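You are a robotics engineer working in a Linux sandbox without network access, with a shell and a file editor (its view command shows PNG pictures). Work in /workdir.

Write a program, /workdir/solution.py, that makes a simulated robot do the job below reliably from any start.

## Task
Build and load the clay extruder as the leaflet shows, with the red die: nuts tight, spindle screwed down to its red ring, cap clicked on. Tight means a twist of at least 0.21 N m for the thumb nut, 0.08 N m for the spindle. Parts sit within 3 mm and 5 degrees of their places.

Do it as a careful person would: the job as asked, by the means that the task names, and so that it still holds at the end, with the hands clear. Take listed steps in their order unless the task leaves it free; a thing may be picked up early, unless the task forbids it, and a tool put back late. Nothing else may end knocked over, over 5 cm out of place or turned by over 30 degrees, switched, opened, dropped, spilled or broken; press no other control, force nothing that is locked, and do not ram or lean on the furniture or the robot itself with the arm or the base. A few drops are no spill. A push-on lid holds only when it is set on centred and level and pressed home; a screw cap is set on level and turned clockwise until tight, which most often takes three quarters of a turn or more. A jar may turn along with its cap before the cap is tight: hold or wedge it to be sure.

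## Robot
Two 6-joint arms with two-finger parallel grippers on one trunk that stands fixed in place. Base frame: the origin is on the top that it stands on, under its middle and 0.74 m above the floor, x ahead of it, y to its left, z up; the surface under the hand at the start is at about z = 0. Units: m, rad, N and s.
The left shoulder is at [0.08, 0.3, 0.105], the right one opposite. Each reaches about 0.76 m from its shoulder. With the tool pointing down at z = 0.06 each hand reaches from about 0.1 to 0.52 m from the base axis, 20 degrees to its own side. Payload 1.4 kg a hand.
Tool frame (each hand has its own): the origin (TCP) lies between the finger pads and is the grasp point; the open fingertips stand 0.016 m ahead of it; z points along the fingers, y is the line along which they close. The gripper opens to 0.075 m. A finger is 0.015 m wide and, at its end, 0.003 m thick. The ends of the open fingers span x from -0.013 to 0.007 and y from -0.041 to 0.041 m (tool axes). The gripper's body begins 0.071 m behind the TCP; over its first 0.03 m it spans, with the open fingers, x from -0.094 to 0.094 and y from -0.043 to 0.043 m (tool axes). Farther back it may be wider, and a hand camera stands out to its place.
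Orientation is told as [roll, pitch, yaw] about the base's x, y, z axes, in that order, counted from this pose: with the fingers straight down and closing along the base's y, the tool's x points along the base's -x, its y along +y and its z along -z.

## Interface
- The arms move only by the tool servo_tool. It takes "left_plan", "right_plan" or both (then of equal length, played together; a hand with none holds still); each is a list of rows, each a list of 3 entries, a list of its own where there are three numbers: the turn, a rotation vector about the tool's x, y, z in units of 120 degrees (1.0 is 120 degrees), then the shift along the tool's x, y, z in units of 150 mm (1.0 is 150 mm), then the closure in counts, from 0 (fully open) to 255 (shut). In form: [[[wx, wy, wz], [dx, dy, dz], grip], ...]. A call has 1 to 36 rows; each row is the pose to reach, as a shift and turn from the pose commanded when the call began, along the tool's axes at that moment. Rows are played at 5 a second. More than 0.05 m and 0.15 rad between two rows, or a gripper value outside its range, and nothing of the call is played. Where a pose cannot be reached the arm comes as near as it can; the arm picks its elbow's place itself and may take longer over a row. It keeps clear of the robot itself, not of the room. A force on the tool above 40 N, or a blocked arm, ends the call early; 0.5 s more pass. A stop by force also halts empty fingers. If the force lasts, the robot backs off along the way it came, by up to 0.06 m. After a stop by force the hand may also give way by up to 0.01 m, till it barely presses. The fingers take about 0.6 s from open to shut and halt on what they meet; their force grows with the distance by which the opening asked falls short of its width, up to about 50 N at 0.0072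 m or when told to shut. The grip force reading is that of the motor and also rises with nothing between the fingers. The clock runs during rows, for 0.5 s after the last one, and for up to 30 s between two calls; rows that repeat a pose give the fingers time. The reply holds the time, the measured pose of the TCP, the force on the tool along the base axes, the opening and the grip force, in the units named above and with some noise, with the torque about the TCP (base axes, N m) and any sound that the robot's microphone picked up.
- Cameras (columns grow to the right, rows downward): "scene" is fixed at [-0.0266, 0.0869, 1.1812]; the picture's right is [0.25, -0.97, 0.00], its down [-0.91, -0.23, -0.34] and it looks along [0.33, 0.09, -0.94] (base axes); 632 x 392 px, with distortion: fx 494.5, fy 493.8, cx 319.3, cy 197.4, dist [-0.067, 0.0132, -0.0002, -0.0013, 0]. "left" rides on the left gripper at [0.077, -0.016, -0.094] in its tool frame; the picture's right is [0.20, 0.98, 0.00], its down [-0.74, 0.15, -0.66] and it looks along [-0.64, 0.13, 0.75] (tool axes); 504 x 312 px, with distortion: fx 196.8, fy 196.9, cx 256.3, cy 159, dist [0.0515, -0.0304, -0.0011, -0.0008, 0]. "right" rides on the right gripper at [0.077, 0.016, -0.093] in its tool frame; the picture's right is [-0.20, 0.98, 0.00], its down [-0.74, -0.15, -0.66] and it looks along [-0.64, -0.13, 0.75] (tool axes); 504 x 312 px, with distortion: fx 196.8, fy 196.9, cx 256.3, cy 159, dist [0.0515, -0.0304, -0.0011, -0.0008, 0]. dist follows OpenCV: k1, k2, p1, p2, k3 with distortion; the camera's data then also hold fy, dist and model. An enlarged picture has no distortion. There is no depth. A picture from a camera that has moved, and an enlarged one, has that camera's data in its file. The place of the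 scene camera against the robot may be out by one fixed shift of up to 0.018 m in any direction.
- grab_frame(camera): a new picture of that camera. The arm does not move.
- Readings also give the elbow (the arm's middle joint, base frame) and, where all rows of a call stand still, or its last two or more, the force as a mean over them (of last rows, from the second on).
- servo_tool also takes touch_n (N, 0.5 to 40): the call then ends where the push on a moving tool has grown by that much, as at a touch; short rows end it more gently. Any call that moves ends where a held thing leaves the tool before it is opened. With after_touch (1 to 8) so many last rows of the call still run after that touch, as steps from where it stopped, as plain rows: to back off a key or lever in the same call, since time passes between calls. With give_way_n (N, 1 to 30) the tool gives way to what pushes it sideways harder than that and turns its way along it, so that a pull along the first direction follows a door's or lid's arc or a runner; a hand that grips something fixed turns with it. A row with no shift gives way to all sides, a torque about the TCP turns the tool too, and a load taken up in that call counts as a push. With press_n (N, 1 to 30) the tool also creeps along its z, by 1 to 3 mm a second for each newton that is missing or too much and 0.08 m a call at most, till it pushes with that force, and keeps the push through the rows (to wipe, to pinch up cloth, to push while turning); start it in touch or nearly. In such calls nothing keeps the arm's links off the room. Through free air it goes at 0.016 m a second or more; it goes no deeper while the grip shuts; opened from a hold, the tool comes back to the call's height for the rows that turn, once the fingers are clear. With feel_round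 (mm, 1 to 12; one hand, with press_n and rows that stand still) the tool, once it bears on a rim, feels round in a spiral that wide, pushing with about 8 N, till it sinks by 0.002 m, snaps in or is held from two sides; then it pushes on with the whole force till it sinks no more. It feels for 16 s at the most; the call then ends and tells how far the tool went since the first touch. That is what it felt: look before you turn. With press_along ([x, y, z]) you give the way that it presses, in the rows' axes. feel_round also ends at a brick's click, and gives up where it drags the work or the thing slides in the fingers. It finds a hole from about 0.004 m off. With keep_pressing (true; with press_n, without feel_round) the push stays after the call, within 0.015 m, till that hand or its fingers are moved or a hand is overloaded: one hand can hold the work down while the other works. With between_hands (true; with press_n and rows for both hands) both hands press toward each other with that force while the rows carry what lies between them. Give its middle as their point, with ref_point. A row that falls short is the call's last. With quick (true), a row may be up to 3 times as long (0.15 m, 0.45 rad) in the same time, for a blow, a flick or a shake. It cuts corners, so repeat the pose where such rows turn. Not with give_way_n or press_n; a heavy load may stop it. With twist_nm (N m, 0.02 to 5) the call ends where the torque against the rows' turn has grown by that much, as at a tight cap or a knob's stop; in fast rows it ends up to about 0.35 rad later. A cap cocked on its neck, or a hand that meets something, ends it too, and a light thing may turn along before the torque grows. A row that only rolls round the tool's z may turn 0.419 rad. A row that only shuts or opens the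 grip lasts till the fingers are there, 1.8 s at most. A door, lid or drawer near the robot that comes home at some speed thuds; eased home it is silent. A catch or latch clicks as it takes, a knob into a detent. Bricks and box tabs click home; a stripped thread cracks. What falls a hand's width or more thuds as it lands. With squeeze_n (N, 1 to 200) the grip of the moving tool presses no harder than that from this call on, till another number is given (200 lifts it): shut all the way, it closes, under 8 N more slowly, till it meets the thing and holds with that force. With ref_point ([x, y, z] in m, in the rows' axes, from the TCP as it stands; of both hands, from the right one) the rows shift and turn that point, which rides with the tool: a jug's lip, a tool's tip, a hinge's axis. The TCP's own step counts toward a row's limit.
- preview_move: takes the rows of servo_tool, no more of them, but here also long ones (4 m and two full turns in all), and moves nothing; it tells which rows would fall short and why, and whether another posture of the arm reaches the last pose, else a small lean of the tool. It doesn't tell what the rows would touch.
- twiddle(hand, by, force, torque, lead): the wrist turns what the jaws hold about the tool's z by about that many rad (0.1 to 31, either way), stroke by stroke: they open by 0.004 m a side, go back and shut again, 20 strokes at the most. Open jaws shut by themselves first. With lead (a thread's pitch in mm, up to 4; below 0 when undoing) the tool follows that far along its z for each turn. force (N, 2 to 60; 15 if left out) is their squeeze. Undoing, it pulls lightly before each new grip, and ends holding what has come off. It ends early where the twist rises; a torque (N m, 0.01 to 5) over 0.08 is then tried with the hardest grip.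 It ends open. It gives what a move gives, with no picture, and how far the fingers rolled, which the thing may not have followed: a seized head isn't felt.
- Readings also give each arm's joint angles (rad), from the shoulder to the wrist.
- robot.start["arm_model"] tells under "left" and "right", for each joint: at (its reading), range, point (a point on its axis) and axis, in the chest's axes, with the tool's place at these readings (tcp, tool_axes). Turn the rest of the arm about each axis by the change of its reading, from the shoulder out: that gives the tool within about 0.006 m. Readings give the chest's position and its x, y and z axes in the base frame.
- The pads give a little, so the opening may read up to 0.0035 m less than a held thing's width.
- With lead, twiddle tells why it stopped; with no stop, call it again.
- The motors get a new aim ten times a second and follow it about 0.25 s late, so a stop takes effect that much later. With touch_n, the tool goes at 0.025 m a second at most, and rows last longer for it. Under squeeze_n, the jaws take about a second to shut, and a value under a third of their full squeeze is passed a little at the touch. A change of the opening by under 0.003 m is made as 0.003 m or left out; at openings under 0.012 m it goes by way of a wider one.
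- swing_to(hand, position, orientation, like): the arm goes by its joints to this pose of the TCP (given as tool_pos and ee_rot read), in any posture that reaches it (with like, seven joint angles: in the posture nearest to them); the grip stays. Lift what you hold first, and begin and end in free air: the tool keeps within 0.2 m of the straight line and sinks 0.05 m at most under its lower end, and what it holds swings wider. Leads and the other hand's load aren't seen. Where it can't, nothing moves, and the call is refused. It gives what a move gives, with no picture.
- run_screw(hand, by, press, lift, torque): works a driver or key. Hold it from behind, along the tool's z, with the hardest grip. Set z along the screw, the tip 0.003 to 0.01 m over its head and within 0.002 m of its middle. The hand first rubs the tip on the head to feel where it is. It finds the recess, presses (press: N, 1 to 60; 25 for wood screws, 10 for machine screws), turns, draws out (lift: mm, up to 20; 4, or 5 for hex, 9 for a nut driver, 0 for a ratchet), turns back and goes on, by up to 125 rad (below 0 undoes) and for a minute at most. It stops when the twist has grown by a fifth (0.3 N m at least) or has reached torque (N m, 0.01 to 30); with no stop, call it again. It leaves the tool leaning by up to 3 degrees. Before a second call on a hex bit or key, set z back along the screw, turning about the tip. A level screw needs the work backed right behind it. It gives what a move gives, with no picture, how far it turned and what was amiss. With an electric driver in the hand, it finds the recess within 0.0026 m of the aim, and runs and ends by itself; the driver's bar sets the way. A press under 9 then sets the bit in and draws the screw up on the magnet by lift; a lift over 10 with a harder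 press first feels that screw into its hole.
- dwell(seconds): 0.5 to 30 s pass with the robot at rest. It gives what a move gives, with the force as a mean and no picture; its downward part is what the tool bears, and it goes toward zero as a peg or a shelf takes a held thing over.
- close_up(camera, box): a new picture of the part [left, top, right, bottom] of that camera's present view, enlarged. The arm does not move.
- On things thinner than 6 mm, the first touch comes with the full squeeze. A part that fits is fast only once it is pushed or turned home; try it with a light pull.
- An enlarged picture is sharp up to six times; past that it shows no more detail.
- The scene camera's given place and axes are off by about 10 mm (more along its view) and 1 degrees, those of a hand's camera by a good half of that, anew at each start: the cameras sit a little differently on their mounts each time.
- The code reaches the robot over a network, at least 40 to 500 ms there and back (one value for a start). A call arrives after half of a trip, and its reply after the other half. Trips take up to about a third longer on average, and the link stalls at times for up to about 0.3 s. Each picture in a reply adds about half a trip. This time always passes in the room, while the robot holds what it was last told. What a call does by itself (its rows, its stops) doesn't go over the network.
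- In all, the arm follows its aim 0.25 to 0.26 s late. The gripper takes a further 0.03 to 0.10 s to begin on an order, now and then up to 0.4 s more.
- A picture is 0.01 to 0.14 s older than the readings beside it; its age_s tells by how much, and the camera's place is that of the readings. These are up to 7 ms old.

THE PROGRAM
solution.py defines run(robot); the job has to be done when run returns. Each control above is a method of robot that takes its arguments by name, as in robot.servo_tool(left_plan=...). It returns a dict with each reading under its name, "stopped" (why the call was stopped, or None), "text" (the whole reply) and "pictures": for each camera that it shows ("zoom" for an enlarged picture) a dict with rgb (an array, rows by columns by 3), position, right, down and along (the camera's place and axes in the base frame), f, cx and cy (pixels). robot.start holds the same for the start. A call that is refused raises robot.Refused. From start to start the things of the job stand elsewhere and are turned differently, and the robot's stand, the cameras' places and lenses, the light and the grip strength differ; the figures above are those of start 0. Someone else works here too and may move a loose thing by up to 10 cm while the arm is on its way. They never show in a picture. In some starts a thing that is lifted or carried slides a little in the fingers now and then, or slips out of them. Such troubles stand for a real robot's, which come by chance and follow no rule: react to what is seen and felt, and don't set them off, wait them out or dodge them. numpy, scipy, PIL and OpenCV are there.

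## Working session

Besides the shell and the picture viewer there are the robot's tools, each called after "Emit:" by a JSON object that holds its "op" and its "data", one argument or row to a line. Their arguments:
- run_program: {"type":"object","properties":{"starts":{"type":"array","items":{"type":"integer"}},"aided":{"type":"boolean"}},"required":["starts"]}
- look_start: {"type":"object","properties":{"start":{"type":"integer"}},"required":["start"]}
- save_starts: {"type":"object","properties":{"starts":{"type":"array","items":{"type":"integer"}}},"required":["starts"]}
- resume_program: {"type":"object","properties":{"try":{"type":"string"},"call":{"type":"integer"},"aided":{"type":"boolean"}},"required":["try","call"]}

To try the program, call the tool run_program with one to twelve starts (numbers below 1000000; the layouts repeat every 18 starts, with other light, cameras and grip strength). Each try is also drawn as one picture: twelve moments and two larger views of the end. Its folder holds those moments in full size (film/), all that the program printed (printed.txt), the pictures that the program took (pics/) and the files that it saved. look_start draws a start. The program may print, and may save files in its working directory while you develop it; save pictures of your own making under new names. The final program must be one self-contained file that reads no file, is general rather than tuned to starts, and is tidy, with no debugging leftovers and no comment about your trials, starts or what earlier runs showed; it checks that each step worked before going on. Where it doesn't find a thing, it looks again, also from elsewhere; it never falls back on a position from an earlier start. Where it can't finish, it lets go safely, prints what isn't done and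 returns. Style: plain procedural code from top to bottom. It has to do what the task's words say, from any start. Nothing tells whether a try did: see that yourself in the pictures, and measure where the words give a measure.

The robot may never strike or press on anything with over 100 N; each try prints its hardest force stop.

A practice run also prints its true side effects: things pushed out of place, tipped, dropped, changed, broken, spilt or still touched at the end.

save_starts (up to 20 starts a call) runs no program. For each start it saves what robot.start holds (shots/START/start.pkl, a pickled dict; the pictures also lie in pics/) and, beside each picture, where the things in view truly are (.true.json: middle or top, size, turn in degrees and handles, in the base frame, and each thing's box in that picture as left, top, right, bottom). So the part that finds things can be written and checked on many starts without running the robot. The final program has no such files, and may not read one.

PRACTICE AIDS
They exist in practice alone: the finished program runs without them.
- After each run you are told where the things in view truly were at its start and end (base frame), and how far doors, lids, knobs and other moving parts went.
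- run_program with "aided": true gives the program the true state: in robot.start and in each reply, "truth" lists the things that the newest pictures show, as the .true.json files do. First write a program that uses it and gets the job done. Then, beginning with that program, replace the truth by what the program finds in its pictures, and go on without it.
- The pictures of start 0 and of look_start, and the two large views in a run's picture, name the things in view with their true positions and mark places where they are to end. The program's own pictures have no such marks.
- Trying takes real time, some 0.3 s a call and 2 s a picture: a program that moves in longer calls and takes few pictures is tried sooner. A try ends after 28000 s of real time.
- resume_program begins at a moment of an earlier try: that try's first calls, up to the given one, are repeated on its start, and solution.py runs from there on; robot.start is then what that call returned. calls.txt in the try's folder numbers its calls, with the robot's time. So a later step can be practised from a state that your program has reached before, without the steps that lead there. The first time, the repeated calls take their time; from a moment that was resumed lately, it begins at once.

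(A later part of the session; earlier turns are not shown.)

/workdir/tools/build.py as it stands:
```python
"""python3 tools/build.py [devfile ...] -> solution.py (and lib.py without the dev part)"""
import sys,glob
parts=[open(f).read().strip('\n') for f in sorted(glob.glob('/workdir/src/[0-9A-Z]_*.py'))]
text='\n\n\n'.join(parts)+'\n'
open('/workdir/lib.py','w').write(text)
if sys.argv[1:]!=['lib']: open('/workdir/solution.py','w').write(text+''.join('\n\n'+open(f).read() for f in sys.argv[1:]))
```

```bash
cd /workdir && cp -r src old/src_061 && cp old/src_059/* src/ && python3 tools/build.py && wc solution.py && sed -n 1,620p solution.py
```

```text
 1923 12280 95431 solution.py
"""Builds and loads the clay extruder.

The scene camera finds the parts and the hand camera calibrates the working arm on the stand. Each part is then
measured by its outline, picked, measured again in the hand, set in its place by sight and touch, and checked.
Poses are 4 x 4 matrices in metres; the shapes of things are given in millimetres.
"""
import cv2
import numpy as np
from numpy.linalg import inv as inverse, norm
from scipy.ndimage import gaussian_filter1d
from scipy.optimize import least_squares
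from scipy.sparse.csgraph import dijkstra
from scipy.spatial import ConvexHull
from scipy.spatial.transform import Rotation


class Setback(Exception):
    """A step did not work; the text says what was seen or felt."""


# ---------------------------------------------------------------- poses

def shift(x=0., y=0., z=0.):
    pose = np.eye(4)
    pose[:3, 3] = x, y, z
    return pose


def spin(axis, angle):
    """Turns about the x, y or z axis (0, 1, 2) for one angle or an array of them."""
    pose = np.zeros(np.shape(angle) + (4, 4)) + np.eye(4)
    i, j = (axis + 1) % 3, (axis + 2) % 3
    pose[..., i, i] = pose[..., j, j] = np.cos(angle)
    pose[..., j, i] = np.sin(angle)
    pose[..., i, j] = -np.sin(angle)
    return pose


def frame(position=(0, 0, 0), turn=(0, 0, 0)):
    pose = shift(*position)
    pose[:3, :3] = Rotation.from_rotvec(turn).as_matrix()
    return pose


def rotvec(pose):
    return Rotation.from_matrix(pose[..., :3, :3].reshape(-1, 3, 3)).as_rotvec().reshape(pose.shape[:-2] + (3,))


def apply(pose, points):
    return np.asarray(points, float) @ pose[:3, :3].T + pose[:3, 3]


def nudged(pose, change, pivot):
    """The pose shifted by change[:3] and turned by change[3:] about the pivot."""
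    return frame(pivot + change[:3], change[3:]) @ shift(*-pivot) @ pose


def heading(pose):
    return np.arctan2(pose[1, 0], pose[0, 0])


def wrapped(angle, period=2 * np.pi):
    return (angle + period / 2) % period - period / 2


# ---------------------------------------------------------------- shapes

COLOURS = dict(table=(190, 165, 125), red=(182, 74, 58), steel=(150, 146, 140), mirror=(140, 126, 106),
               clay=(125, 116, 104), white=(200, 193, 175), blue=(60, 90, 101), black=(60, 60, 58),
               brass=(150, 112, 33), orange=(215, 125, 55), hole=(70, 60, 48), finger=(50, 48, 45),
               green=(55, 140, 80), yellow=(215, 180, 50), wood=(175, 135, 85))


def solid(colour, points, radius=0.):
    """A convex solid. For clearances it counts as its bounding box with corners of that radius."""
    points = np.array(points, float) / 1000
    hull, low, high = ConvexHull(points), points.min(0), points.max(0)
    return dict(colour=colour, points=points[hull.vertices], planes=np.unique(hull.equations.round(6), axis=0),
                middle=(low + high) / 2, half=(high - low) / 2, radius=radius / 1000)


def lathe(colour, profile, x=0, y=0, sides=36, phase=0):
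    """Solid of revolution from (radius, height) pairs."""
    angles = np.arange(sides) * 2 * np.pi / sides + phase
    return solid(colour, [(x + r * np.cos(a), y + r * np.sin(a), z) for r, z in profile for a in angles], max(profile)[0])


def rod(colour, radius, low, high, x=0, y=0, bevel=0, foot=0):
    return lathe(colour, [(radius - foot, low), (radius, low + foot), (radius, high - bevel), (radius - bevel, high)], x, y)


def disc(colour, radius, height, x=0, y=0, sides=36, phase=0):
    return lathe(colour, [(radius, height - .1), (radius, height + .05)], x, y, sides, phase)


def slab(colour, half_x, half_y, low, high, bevel=0):
    return solid(colour, [(i * (half_x - cut), j * (half_y - cut), z) for i in (-1, 1) for j in (-1, 1)
                          for cut, z in ((0, low), (0, high - bevel), (bevel, high))])


def die_shape(colour):
    return [rod(colour, 28, 0, 10, bevel=1), rod(colour, 22.5, 10, 16, bevel=1.5)]


def post_shape(y):
    return [rod('blue', 11, 5.5, 39.5, 0, y), rod('mirror', 7.5, 50.3, 166.7, 0, y), disc('steel', 7.5, 166.7, 0, y),
            rod('steel', 4, 166.7, 196.7, 0, y, bevel=1.3)] + [disc('steel', 6.6, 11.7, x, y * 1.332, 6, np.pi / 6) for x in (-42, 42)]


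POST = .056
SHAPES = {
    'stand': [slab('blue', 55, 88, 0, 5.5), slab('blue', 37.8, 71.8, 39.5, 50.3)] + post_shape(56) + post_shape(-56),
    'die': die_shape('red'),
    'barrel': [rod('table', 28.5, 0, 84.9), disc('steel', 28.5, 85), disc('hole', 23.5, 85.05)],
    'tipped barrel': [rod('steel', 28.5, 0, 85)] + [disc('mirror', 28.5, z) for z in (0, 85.05)] + [disc('steel', 23.8, z) for z in (-.1, 85.15)],
    'slug': [rod('clay', 21, 0, 30, bevel=3, foot=3)],
    'piston': [rod('white', 22.6, 0, 18), rod('steel', 11, 18, 36, bevel=1.5)],
    'crosshead': [slab('blue', 73, 16, 0, 14, bevel=1), disc('hole', 6.2, 14)] + [disc('hole', 4.7, 14, x) for x in (-56, 56)],
    'nut': [rod('brass', 14.7, 4.5, 16), rod('brass', 8.5, 0, 4.5)],
    'spindle': [rod('steel', 6, 18, 58), rod('steel', 6, -1, 14, foot=1.5), rod('red', 6.1, 14, 18), rod('steel', 14, 58, 72),
                rod('steel', 6, 72, 91), rod('steel', 4, 91, 101, bevel=1)],
    'handle': [rod('black', 14, 0, 18), slab('black', 52, 5.8, 2.3, 16)] + [rod('black', 9.9, 0, 18, x, 0, 2, 2) for x in (-52, 52)],
    'cap': [rod('orange', 11, 0, 17, bevel=2.5)],
    'green die': die_shape('green'),
    'yellow die': die_shape('yellow'),
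    'block': [slab('wood', 35, 35, 0, 34), disc('hole', 6.5, 34)],
    'bag': [slab('clay', 70, 120, 0, 85, bevel=10)],
    'leaflet': [slab('white', 4, 215, 0, 325)]}
MAST = [rod('black', 58, 0, 50), rod('black', 36, 0, 900)]
FOOT = [rod('black', 48, -105, 45), rod('black', 68, -105, 18), slab('black', 43, 113, -105, -44)]
LINKS = ([rod('black', 30, -20, 290)], [solid('black', [(x, y, z) for x in (-20, 270) for y in (-28, 28) for z in (30, 90)])],
         [rod('black', 36, -140, 25)])  # upper arm, forearm and wrist
FINGER = [(16, -6, 6, 2.5), (-11, -28, 6, 7), (-50, -60, 5, 25), (-70, -90, 5, 25)]  # z, x from, x to, thickness
# A part that has fallen on its side counts as a kind of its own until it is stood up again.
TIPPED = {'tipped ' + kind: kind for kind in ('barrel', 'slug', 'piston', 'nut', 'cap')}
SHAPES = {**{tipped: SHAPES[kind] for tipped, kind in TIPPED.items()}, **SHAPES}
LYING = {kind: shift(z=height / 1000) @ spin(1, np.radians(tilt)) @ shift(z=-middle / 1000) for kind, height, tilt, middle in (
    ('spindle', 12.5, 82, 50.5), ('tipped barrel', 28.5, 90, 42.5), ('tipped slug', 21, 90, 15), ('tipped piston', 22.6, 90, 18),
    ('tipped nut', 14.7, 90, 8), ('tipped cap', 11, 90, 8.5))}
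SYMMETRY = dict(dict.fromkeys(LYING, 2 * np.pi), stand=np.pi, crosshead=np.pi, handle=np.pi, block=np.pi / 2, bag=np.pi)


def upright(kind):
    return TIPPED.get(kind, kind)


def corners(shape):
    return np.vstack([part['points'] for part in shape])


def middle_of(thing):
    points = corners(SHAPES[thing['kind']])
    return apply(thing['pose'], (points.min(0) + points.max(0)) / 2)


def height_of(kind):
    return corners(SHAPES[kind])[:, 2].max()


def hand_shape(gap):
    body = solid('finger', [(x, y, z) for x in (-94, 8) for y in (-55, 55) for z in (-101, -70)])
    return [body] + [solid('finger', [(x, side * (500 * gap + y), z) for z, low, high, thick in section for x in (low, high)
                                      for y in (.3, thick)]) for side in (-1, 1) for section in (FINGER[:2], FINGER[1:])]


# ---------------------------------------------------------------- fitting outlines to pictures

def tint(rgb):
    """Two chroma channels and a weak lightness channel; their differences do not depend on the light."""
    return np.log(np.asarray(rgb, np.float32) + 10) @ np.array([[1, 0, .1], [-1, -1, .1], [0, 1, .1]], np.float32)


TINTS = {name: tint(rgb) for name, rgb in COLOURS.items()}


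def axes_of(picture):
    pose = shift(*picture['position'])
    pose[:3, :3] = Rotation.from_matrix(np.array([picture[axis] for axis in ('right', 'down', 'along')]).T).as_matrix()
    return pose


def make_view(picture, pose):
    smooth = cv2.GaussianBlur(np.asarray(picture['rgb'], np.float32), (0, 0), 1.)
    return dict(smooth=smooth, tint=tint(smooth), pose=pose, f=picture['f'], centre=np.array([picture['cx'], picture['cy']]),
                size=np.array(smooth.shape[1::-1]))


def pixels(view, points):
    local = apply(inverse(view['pose']), points)
    return view['centre'] + view['f'] * local[..., :2] / np.maximum(local[..., 2:], 1e-3)


def rays(view, pixel):
    flat = (np.asarray(pixel, float) - view['centre']) / view['f']
    return np.concatenate([flat, np.ones_like(flat[..., :1])], -1) @ view['pose'][:3, :3].T


def first_hit(view, pixel, bodies):
    """Depth and colour name of what the bodies (solids, pose) show at these pixels."""
    depth = np.full(len(pixel), np.inf)
    colour = np.full(len(pixel), 'table', dtype=object)
    way = rays(view, pixel)
    for solids, pose in bodies:
        eye, local = apply(inverse(pose), view['pose'][:3, 3]), way @ pose[:3, :3]
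        for part in solids:
            slope = local @ part['planes'][:, :3].T
            reach = -(part['planes'] @ np.append(eye, 1)) / np.where(slope == 0, 1e-12, slope)
            enter = np.where(slope < 0, reach, 0).max(1)
            hit = (enter < np.where(slope >= 0, reach, np.inf).min(1)) & (enter < depth)
            depth[hit], colour[hit] = enter[hit], part['colour']
    return depth, colour


def outline(view, solids, pose, others, spacing=4):
    """Visible outline points of a body, their normals in the picture and the step of tint across them."""
    points, normals, own = [], [], []
    for part in solids:
        if apply(inverse(view['pose']) @ pose, part['points'])[:, 2].min() < .01:
            continue
        flat = pixels(view, apply(pose, part['points']))
        loop = cv2.convexHull(flat.astype(np.float32), returnPoints=False)[:, 0]
        sides = flat[np.roll(loop, -1)] - flat[loop]
        ends = np.cumsum(norm(sides, axis=1))
        at = np.arange(spacing / 2, ends[-1], spacing)
        i = np.searchsorted(ends, at)
        length = norm(sides[i], axis=1)
        share = ((ends[i] - at) / length)[:, None]
        points.append(share * part['points'][loop[i]] + (1 - share) * part['points'][np.roll(loop, -1)[i]])
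        normals.append(sides[i][:, ::-1] * [1, -1] / length[:, None])
        own += [part['colour']] * len(i)
    if not own:
        return np.zeros((0, 3)), np.zeros((0, 2)), np.zeros((0, 3))
    points, normals, own = np.vstack(points), np.vstack(normals), np.array(own, dtype=object)
    flat = pixels(view, apply(pose, points))
    keep = ((flat > 6) & (flat < view['size'] - 7)).all(1)
    points, normals, own, flat = points[keep], normals[keep], own[keep], flat[keep]
    bodies = [(solids, pose)] + list(others)
    depth, inner = first_hit(view, flat - .3 * normals, bodies)
    _, outer = first_hit(view, flat + .3 * normals, bodies)
    _, deeper = first_hit(view, flat - 3 * normals, bodies)
    _, farther = first_hit(view, flat + 3 * normals, bodies)
    step = np.array([TINTS[a] - TINTS[b] for a, b in zip(inner, outer)]).reshape(-1, 3)
    keep = (inner == own) & (inner == deeper) & (outer == farther) & (norm(step, axis=1) > .13)
    keep &= depth > apply(inverse(view['pose']) @ pose, points)[:, 2] - .006
    return points[keep], normals[keep], step[keep]


def sample(image, pixel):
    pixel = pixel.astype(np.float32)
    return cv2.remap(image, pixel[..., 0], pixel[..., 1], cv2.INTER_LINEAR, borderMode=cv2.BORDER_REPLICATE)


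def likeness(view, seen, step):
    """How well the seen steps of tint match the expected ones, 0 to 1. A lenient view gives some credit to any edge."""
    size = norm(step, axis=-1)
    along = (seen * step).sum(-1) / size
    across = np.sqrt(np.maximum((seen ** 2).sum(-1) - along ** 2, 0))
    return np.clip((along - .6 * across) / (.6 * size), view.get('lenient', 0) * np.minimum(norm(seen, axis=-1) / .15, 1), 1)


def best_shift(view, flat, normals, step, reach):
    """The shift in the picture that lays an outline best on the edges there."""
    pick = slice(None, None, max(1, len(flat) // 120))
    flat, normals, step = flat[pick], normals[pick], step[pick]
    axis = np.linspace(-reach, reach, 2 * int(min(reach / 2, 25)) + 1)
    shifts = np.stack(np.meshgrid(axis, axis), -1).reshape(-1, 1, 2)
    gap = max(3, 1.2 * (axis[1] - axis[0]))
    seen = sample(view['tint'], flat - gap * normals + shifts) - sample(view['tint'], flat + gap * normals + shifts)
    score = likeness(view, seen, step).mean(1) - .03 * (shifts[:, 0] ** 2).sum(1) / reach ** 2
    return shifts[score.argmax(), 0], score.max()


def edges_near(view, flat, normals, step, reach):
    """Offsets along the normals to the edges within reach, and their likeness to the expected edge."""
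    offsets = np.arange(-reach - 4, reach + 5)
    line = flat[:, None] + offsets[:, None] * normals[:, None]
    colours, tints = sample(view['smooth'], line), sample(view['tint'], line)
    slope = norm(colours[:, 2:] - colours[:, :-2], axis=-1)
    before, here, after = slope[:, 2:-4], slope[:, 3:-3], slope[:, 4:-2]
    peak = (here > before) & (here >= after) & (here > 3)
    fine = .5 * (before - after) / np.minimum(before - 2 * here + after, -1e-6)
    seen = (tints[:, :-8] + tints[:, 2:-6] - tints[:, 6:-2] - tints[:, 8:]) / 2
    return offsets[4:-4] + np.clip(fine, -.5, .5), likeness(view, seen, step[:, None]) * peak


def fit(view, solids, guess, spread, others=(), search=0., pivot=None):
    """Pose of a body from its outline. spread: prior errors (3 shifts, 3 turns) or their covariance."""
    pivot = apply(guess, corners(solids).mean(0)) if pivot is None else pivot
    prior = inverse(np.diag(np.square(spread)) if np.ndim(spread) == 1 else spread)
    change, found = np.zeros(6), dict(pose=guess, score=0., count=0, weight=prior)
    distance = apply(inverse(view['pose']), pivot)[2]
    stages = [(14, (8, 6, 4, 3)), (6, (3, 2, 1.5)), (4, (1.5, 1.2, 1.2))]
    for stage, (reach, widths) in enumerate(stages):
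        pose = nudged(guess, change, pivot)
        points, normals, step = outline(view, solids, pose, others)
        if len(points) < 12:
            return found
        flat = pixels(view, apply(pose, points))
        if stage == 0 and search:
            flat = flat + best_shift(view, flat, normals, step, max(6, search * view['f'] / abs(distance)))[0]
        offsets, match = edges_near(view, flat, normals, step, reach)
        rows = np.arange(len(points))
        now = np.zeros(len(points))
        for width in widths:
            vote = match * np.exp(-.5 * ((offsets - now[:, None]) / width) ** 2)
            best = vote.argmax(1)
            weight = vote[rows, best] * (match[rows, best] > .15) / (2.5 * width ** 2)
            for _ in range(2):
                moved = [pixels(view, apply(nudged(guess, change + d, pivot), points)) for d in np.eye(7, 6, -1) * 1e-5]
                along = ((np.array(moved) - flat) * normals).sum(-1)
                slope = (along[1:] - along[0]).T / 1e-5
                total = slope.T @ (weight[:, None] * slope) + prior
                update = np.linalg.solve(total, slope.T @ (weight * (offsets[rows, best] - along[0])) - prior @ change)
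                change = change + update
                now = along[0] + slope @ update
    miss = offsets[rows, best] - now
    good = (match[rows, best] > .25) & (abs(miss) < 1.5)
    return dict(pose=nudged(guess, change, pivot), score=good.mean(), count=good.sum(), weight=total, change=change,
                points=points, normals=normals, good=good, seen=flat + offsets[rows, best][:, None] * normals, miss=miss)


# ---------------------------------------------------------------- the arm's kinematics and errors

LOW = np.array([-2.5, -1.536, .58, -1.536, -1.536, -2.059])
HIGH = np.array([2.5, 2.059, 3.054, 1.536, 1.536, 2.059])
UPPER_ARM, FOREARM, WRIST, HAND = .264, (.245, 0, .06), .074, (-.044, 0, -.1663)
DOWNWARD = np.diag([-1., 1, -1, 1])
LEFT_CAMERA = dict(position=(.077, -.016, -.093), right=(.2032, .9791, .0009), down=(-.7384, .1539, -.6566),
                   along=(-.643, .1328, .7542))
# What the readings do not show, as (typical value, spread); the calibration estimates it.
ERRORS = dict(offset=([0] * 6, [.002] + [.04] * 5), mount=([0] * 6, [.008, .008, .012] + [.008] * 3),
              base=([0, 0, -.003, 0, -.015, 0], [1e-5, 1e-5, .004, .005, .006, 1e-5]),
              sag=([.001, .002, .007, .014], [.001, .001, .003, .006]), slack=([.003] * 4, [.002] * 4),
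              play=([0] * 6, [.002, 1e-5, 1e-5, 1e-5, .001, .001]), stand=([0] * 3, [.05, .05, .1]))


def links(joints):
    """Frames of the upper arm, the forearm, the wrist and the tool, from the arm's foot."""
    q = np.moveaxis(np.asarray(joints), -1, 0)
    upper = spin(2, q[0]) @ shift(.02) @ spin(1, q[1])
    fore = upper @ shift(z=UPPER_ARM) @ spin(1, q[2] - np.pi / 2)
    wrist = fore @ shift(*FOREARM) @ spin(1, q[3] - np.pi / 2)
    return upper, fore, wrist, wrist @ shift(z=-WRIST) @ spin(0, q[4]) @ spin(2, q[5]) @ shift(*HAND) @ DOWNWARD


def foot_of(hand):
    return shift(.06, .3 if hand == 'left' else -.3, .105)


def base_of(arm):
    return arm['foot'] @ frame(*np.split(arm['errors']['base'], 2))


def tool_at(arm, joints):
    return base_of(arm) @ links(joints)[3]


def solve_links(tool):
    """Joint angles for one tool pose from the arm's foot, or an array of them; NaN where the arm is too short."""
    hand = tool @ DOWNWARD @ inverse(shift(*HAND))
    x, y, z = np.moveaxis(hand[..., :3, 3], -1, 0)
    yaw = np.arctan2(y, x)
    local = spin(2, -yaw) @ hand
    pitch = np.arctan2(local[..., 0, 2], local[..., 2, 2])
    out, up = np.hypot(x, y) - .02 + WRIST * np.sin(pitch), z + WRIST * np.cos(pitch)
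    fore = norm(FOREARM)
    cosine = (out ** 2 + up ** 2 - UPPER_ARM ** 2 - fore ** 2) / (2 * UPPER_ARM * fore)
    bend = np.arccos(np.where(abs(cosine) < 1, cosine, np.nan))
    shoulder = np.arctan2(out, up) - np.arctan2(fore * np.sin(bend), UPPER_ARM + fore * cosine)
    elbow = bend + np.arctan2(FOREARM[2], FOREARM[0])
    return np.stack([yaw, shoulder, elbow, wrapped(pitch + np.pi - shoulder - elbow),
                     -np.arcsin(np.clip(local[..., 1, 2], -1, 1)), np.arctan2(local[..., 1, 0], local[..., 1, 1])], -1)


def joints_for(arm, tool):
    return solve_links(inverse(base_of(arm)) @ tool)


def jacobian(joints):
    """Shift and turn of the TCP, in base axes, for each radian of each joint."""
    tools = links(joints + np.eye(7, 6, -1) * 1e-6)[3]
    return np.c_[tools[1:, :3, 3] - tools[0, :3, 3], rotvec(tools[1:] @ inverse(tools[0]))].T / 1e-6


def burden(joints):
    """The torques of the arm's own weight on its joints."""
    upper, fore, wrist, tool = links(joints)
    outward = spin(2, np.asarray(joints)[..., 0])[..., :3, 0]
    mass = (tool @ [-.04, 0, -.11, 1])[..., :3]
    shoulder, elbow, pitch, hand = [(point * outward).sum(-1) for point in (upper[..., :3, 3], fore[..., :3, 3], wrist[..., :3, 3], mass)]
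    sideways = (np.cross(mass - (wrist @ [0, 0, -WRIST, 1])[..., :3], [0, 0, -1]) * wrist[..., :3, 0]).sum(-1)
    return 9.8 * np.stack([0 * hand, 1.2 * elbow + .9 * (pitch + hand) - 3 * shoulder, .9 * (pitch + hand - 2 * elbow),
                           .9 * (hand - pitch), .7 * sideways, 0 * hand], -1)


def bending(arm, joints):
    """How far the true joints lie from the motors: fixed offsets, and sag and slack under the arm's weight."""
    torque = burden(joints)
    return arm['errors']['offset'] + torque * np.pad(arm['errors']['sag'], 1) + np.tanh(torque / .05) * np.pad(arm['errors']['slack'], 1)


def true_joints(arm, motor_angles, way):
    return motor_angles + bending(arm, motor_angles) + arm['errors']['play'] * way


def motors_for(arm, joints):
    return joints - bending(arm, joints - arm['errors']['offset'])


def limits(arm):
    """The least and the greatest joint angles; the shoulder stays short of the mast, behind which the hand would be trapped."""
    low, high = LOW + arm['errors']['offset'], HIGH + arm['errors']['offset']
    low[0], high[0] = (-1.7, high[0]) if arm['hand'] == 'left' else (low[0], 1.7)
    return low, high


def leeway(arm, joints):
    """Distance to the nearest joint limit, negative where the joints cannot be reached."""
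    low, high = limits(arm)
    return np.nan_to_num(np.minimum(joints - low, high - joints).min(-1), nan=-1.)


def mount_of(arm):
    mount = axes_of(LEFT_CAMERA)
    if arm['hand'] == 'right':
        mount = np.diag([1, -1, 1, 1]) @ mount @ np.diag([-1, 1, 1, 1])
    return mount @ frame(*np.split(arm['errors']['mount'], 2))


def reading(arm, name):
    return np.array(arm['reply'][arm['hand'] + '_' + name])


def motors(arm):
    """The motors' angles; they follow from the tool's reading more finely than they are read themselves."""
    q, side = reading(arm, 'joint angles'), np.sign(arm['foot'][1, 3])
    coarse = np.array([-side * q[0], q[1], q[3], q[4], side * (q[5] - np.pi / 2), side * q[6]])
    tool = frame(reading(arm, 'tool_pos'), Rotation.from_euler('xyz', reading(arm, 'ee_rot')).as_rotvec()) @ DOWNWARD
    fine = solve_links(inverse(arm['foot']) @ tool)
    return fine if abs(fine - coarse).max() < .006 else coarse


def joints_now(arm):
    return true_joints(arm, motors(arm), arm['way'])


def tool_now(arm):
    return tool_at(arm, joints_now(arm))


# ---------------------------------------------------------------- moving the soft joints

STICTION = np.array([8, 7, 10, 15, 17, 17]) / 1000  # how far a joint trails its aim, and more for each N m of burden
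RUBBING = np.array([0, 2, 1.6, 5, 25, 0]) / 1000
DROOP = np.array([0, .1, .5, 1, 10, 0]) / 1000
STIFFNESS = np.array([80, 80, 70, 11, 9, 8])
WEIGHTS = dict(die=.3, barrel=1.85, slug=.7, piston=.8, crosshead=1.6, nut=.5, spindle=1., handle=.3, cap=.05)


def new_arm(robot, hand):
    arm = dict(robot=robot, hand=hand, foot=foot_of(hand), reply=robot.start, grip=0,
               way=np.zeros(6), errors={name: np.array(value, float) for name, (value, _) in ERRORS.items()},
               lenses=robot.start['pictures'], scene=axes_of(robot.start['pictures']['scene']), things=[], doubted=[],
               fallen=set(), bare=np.zeros((0, 3)), held=None, thread=None, stiction=STICTION, heard='', barred=[],
               dice=np.random.default_rng(0))
    anchor(arm)
    return arm


def call(arm, control, **arguments):
    """Uses one of the robot's controls, keeps its readings and sounds, and notes which way each motor last turned."""
    before = motors(arm)
    try:
        arm['reply'] = getattr(arm['robot'], control)(**arguments)
    except arm['robot'].Refused as refusal:
        raise Setback(f'a move was refused ({refusal})')
    arm['heard'] += str(arm['reply'].get('heard', ''))
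    arm['way'] = np.clip(arm['way'] + (motors(arm) - before) / .002, -1, 1)
    return arm['reply']


def anchor(arm):
    """Makes the commanded pose known by commanding the place where the arm stands; if refused, after the next move."""
    arm['aim'] = np.clip(motors(arm), LOW + .01, HIGH - .01)
    tool = arm['foot'] @ links(arm['aim'])[3]
    angles = Rotation.from_matrix((tool @ DOWNWARD)[:3, :3]).as_euler('xyz')
    try:
        call(arm, 'swing_to', hand=arm['hand'], position=tool[:3, 3].tolist(), orientation=angles.tolist())
        arm['anchored'] = True
    except Setback:
        arm['anchored'] = False


def divide(start, goal, step=.04, turn=.12):
    """Evenly spaced joint rows from start to goal with no more than this shift and turn of the tool in each."""
    ends = links(np.linspace(start, goal, 21))[3]
    moves = inverse(ends[:-1]) @ ends[1:]
    count = 20 * max(norm(moves[:, :3, 3], axis=1).max() / step, norm(rotvec(moves), axis=1).max() / turn)
    return list(np.linspace(start, goal, int(count) + 2)[1:])


def play(arm, aims, **options):
    """Plays rows of motor angles. Returns why the arm stopped early, or None."""
    aims = list(np.clip(aims, LOW + .002, HIGH - .002))
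    aims = [row for a, b in zip([arm['aim']] + aims, aims) for row in divide(a, b, .049, .148)]
    for first in range(0, len(aims), 36):
        batch = aims[first:first + 36]
        moves = inverse(links(arm['aim'])[3]) @ links(batch)[3]
        rows = [[(rotvec(move) / np.radians(120)).tolist(), (move[:3, 3] / .15).tolist(), arm['grip']] for move in moves]
        reply = call(arm, 'servo_tool', **{arm['hand'] + '_plan': rows}, **options)
        arm['aim'] = batch[-1]
        stopped = reply['stopped'] or ('out of reach' if 'out of reach' in reply['text'] else None)
        if stopped == 'out of reach':
            failed = min(norm(np.array(batch) - motors(arm), axis=1).argmin() + 2, len(batch) - 1)
            arm['barred'].append(true_joints(arm, batch[failed], 0))
        if stopped:
            anchor(arm)
            return stopped
    if not arm['anchored']:
        anchor(arm)
    return None


def strain(arm, joints, push, twist):
    """How far the motors must aim beyond the joints to bear the held part, push it down and twist it clockwise."""
    if not arm['held']:
        return np.zeros(6)
    force = np.array([0, 0, WEIGHTS[upright(arm['held']['kind'])] - push])
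    lever = links(joints)[3][:3, :3] @ middle_of(arm['held'])
    return jacobian(joints).T @ np.r_[force, np.cross(lever, force) - [0, 0, twist]] / STIFFNESS


def follow(arm, path, push=0., twist=0., **options):
    """Moves the motors along a path, leading each joint by its friction so that it arrives, and learns that friction."""
    path = np.array([motors(arm)] + list(path))
    steps, whole, torques = np.diff(path, axis=0), path[-1] - path[0], burden(path[1:])
    ways = np.where(abs(steps) > .002, np.sign(steps), np.sign(whole) * (abs(whole) > .0015))
    plain = np.array([row + strain(arm, row, push, twist) for row in path[1:]]) - DROOP * torques
    aims = list(plain + ways * (arm['stiction'] + RUBBING * abs(torques)))
    stopped = play(arm, aims + [aims[-1]] * 2 + [plain[-1]], **options)
    if not (stopped or push or twist):
        short = np.clip((path[-1] - motors(arm)) * ways[-1], -.01, .01) * (whole * ways[-1] > .04)
        arm['stiction'] = np.clip(arm['stiction'] + .15 * short, STICTION / 3, STICTION * 2)
    return stopped


def between(start, goal, step=.01):
    """Tool poses along the straight line from start to goal."""
    turn = rotvec(inverse(start) @ goal)
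    count = int(max(norm(goal[:3, 3] - start[:3, 3]) / step, norm(turn) / .1)) + 1
    return np.array([shift(*(goal - start)[:3, 3] * share) @ start @ frame(turn=turn * share) for share in np.linspace(0, 1, count + 1)[1:]])


def aims_for(arm, tools):
    joints = joints_for(arm, np.array(tools))
    if leeway(arm, joints).min() < -.02:
        raise Setback('a pose is out of reach')
    return motors_for(arm, joints)


def glide(arm, goal, step=.01, **options):
    """Moves the tool in a straight line."""
    return follow(arm, aims_for(arm, between(tool_now(arm), goal, step)), **options)


def settle(arm, goal, tolerance=.0007, tries=7):
    """Repeats a move until the fingertips stand at the goal, to twice the tolerance in height."""
    for _ in range(tries):
        tool = tool_now(arm)
        if norm((tool - goal)[:3] @ [0, 0, .016, 1] * [1, 1, .5]) < tolerance and norm(rotvec(inverse(goal) @ tool)) < .012:
            break
        follow(arm, aims_for(arm, [goal]))


def set_gap(arm, gap, **options):
    """Opens or shuts the fingers. Returns the gap that they reach."""
    arm['grip'] = int(np.clip(round(255 * (1 - gap / .075)), 0, 255))
    play(arm, [arm['aim']] * 3, **options)
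    return reading(arm, 'finger_gap')


# ---------------------------------------------------------------- finding things on the table

COUNTS = {'stand': 1, 'leaflet': 1, 'die': 1, 'green die': 1, 'yellow die': 1, 'cap': 1, 'nut': 2, 'crosshead': 1, 'handle': 1,
          'block': 1, 'bag': 1, 'barrel': 1, 'piston': 1, 'slug': 2, 'spindle': 1}
BULKY = ('leaflet', 'bag')
LONG = ('crosshead', 'handle')  # their sides fit anywhere along them, so fits also start from these slides, with no turn
SLIDES = [(slide, 0) for slide in (-.01, .01, -.02, .02, -.03, .03)]
SEEN = .22  # the least quality of a measurement that counts
CELL = .0025
GRID = np.stack(np.meshgrid(np.arange(-.06, .8, CELL), np.arange(-1, 1, CELL), indexing='ij'), -1)


def cells_of(places):
    """The grid's indices at these places."""
    return tuple(np.moveaxis(np.clip(((places - GRID[0, 0]) / CELL).astype(int), 0, np.array(GRID.shape[:2]) - 1), -1, 0))


def camera_pose(arm, camera):
    return arm['scene'] if camera == 'scene' else tool_now(arm) @ mount_of(arm)


def look(arm, camera, points=None, margin=0.):
    """An enlarged view of these points and a margin in metres round them, or the whole view. None if out of sight."""
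    lens, pose = arm['lenses'][camera], camera_pose(arm, camera)
    size = np.array(np.shape(lens['rgb'])[1::-1])
    middle, half = size / 2, size / 2
    if points is not None:
        local = apply(inverse(pose), points)
        if local[:, 2].min() < .01:
            return None
        flat = np.clip(local[:, :2] / local[:, 2:], -1.4, 1.4)
        radial = np.polyval([*lens.get('dist', [0, 0])[1::-1], 1], (flat ** 2).sum(1, keepdims=True))
        flat = flat * radial * lens['f'] + [lens['cx'], lens['cy']]
        middle = (flat.min(0) + flat.max(0)) / 2
        if (middle < 0).any() or (middle > size).any():
            return None
        half = size / 2 * np.clip(((np.ptp(flat, axis=0) + 2 * margin * lens['f'] / local[:, 2].mean()) / size).max(), 1 / 6, 1)
        middle = np.clip(middle, half, size - half)
    box = np.r_[middle - half, middle + half].round().astype(int).tolist()
```

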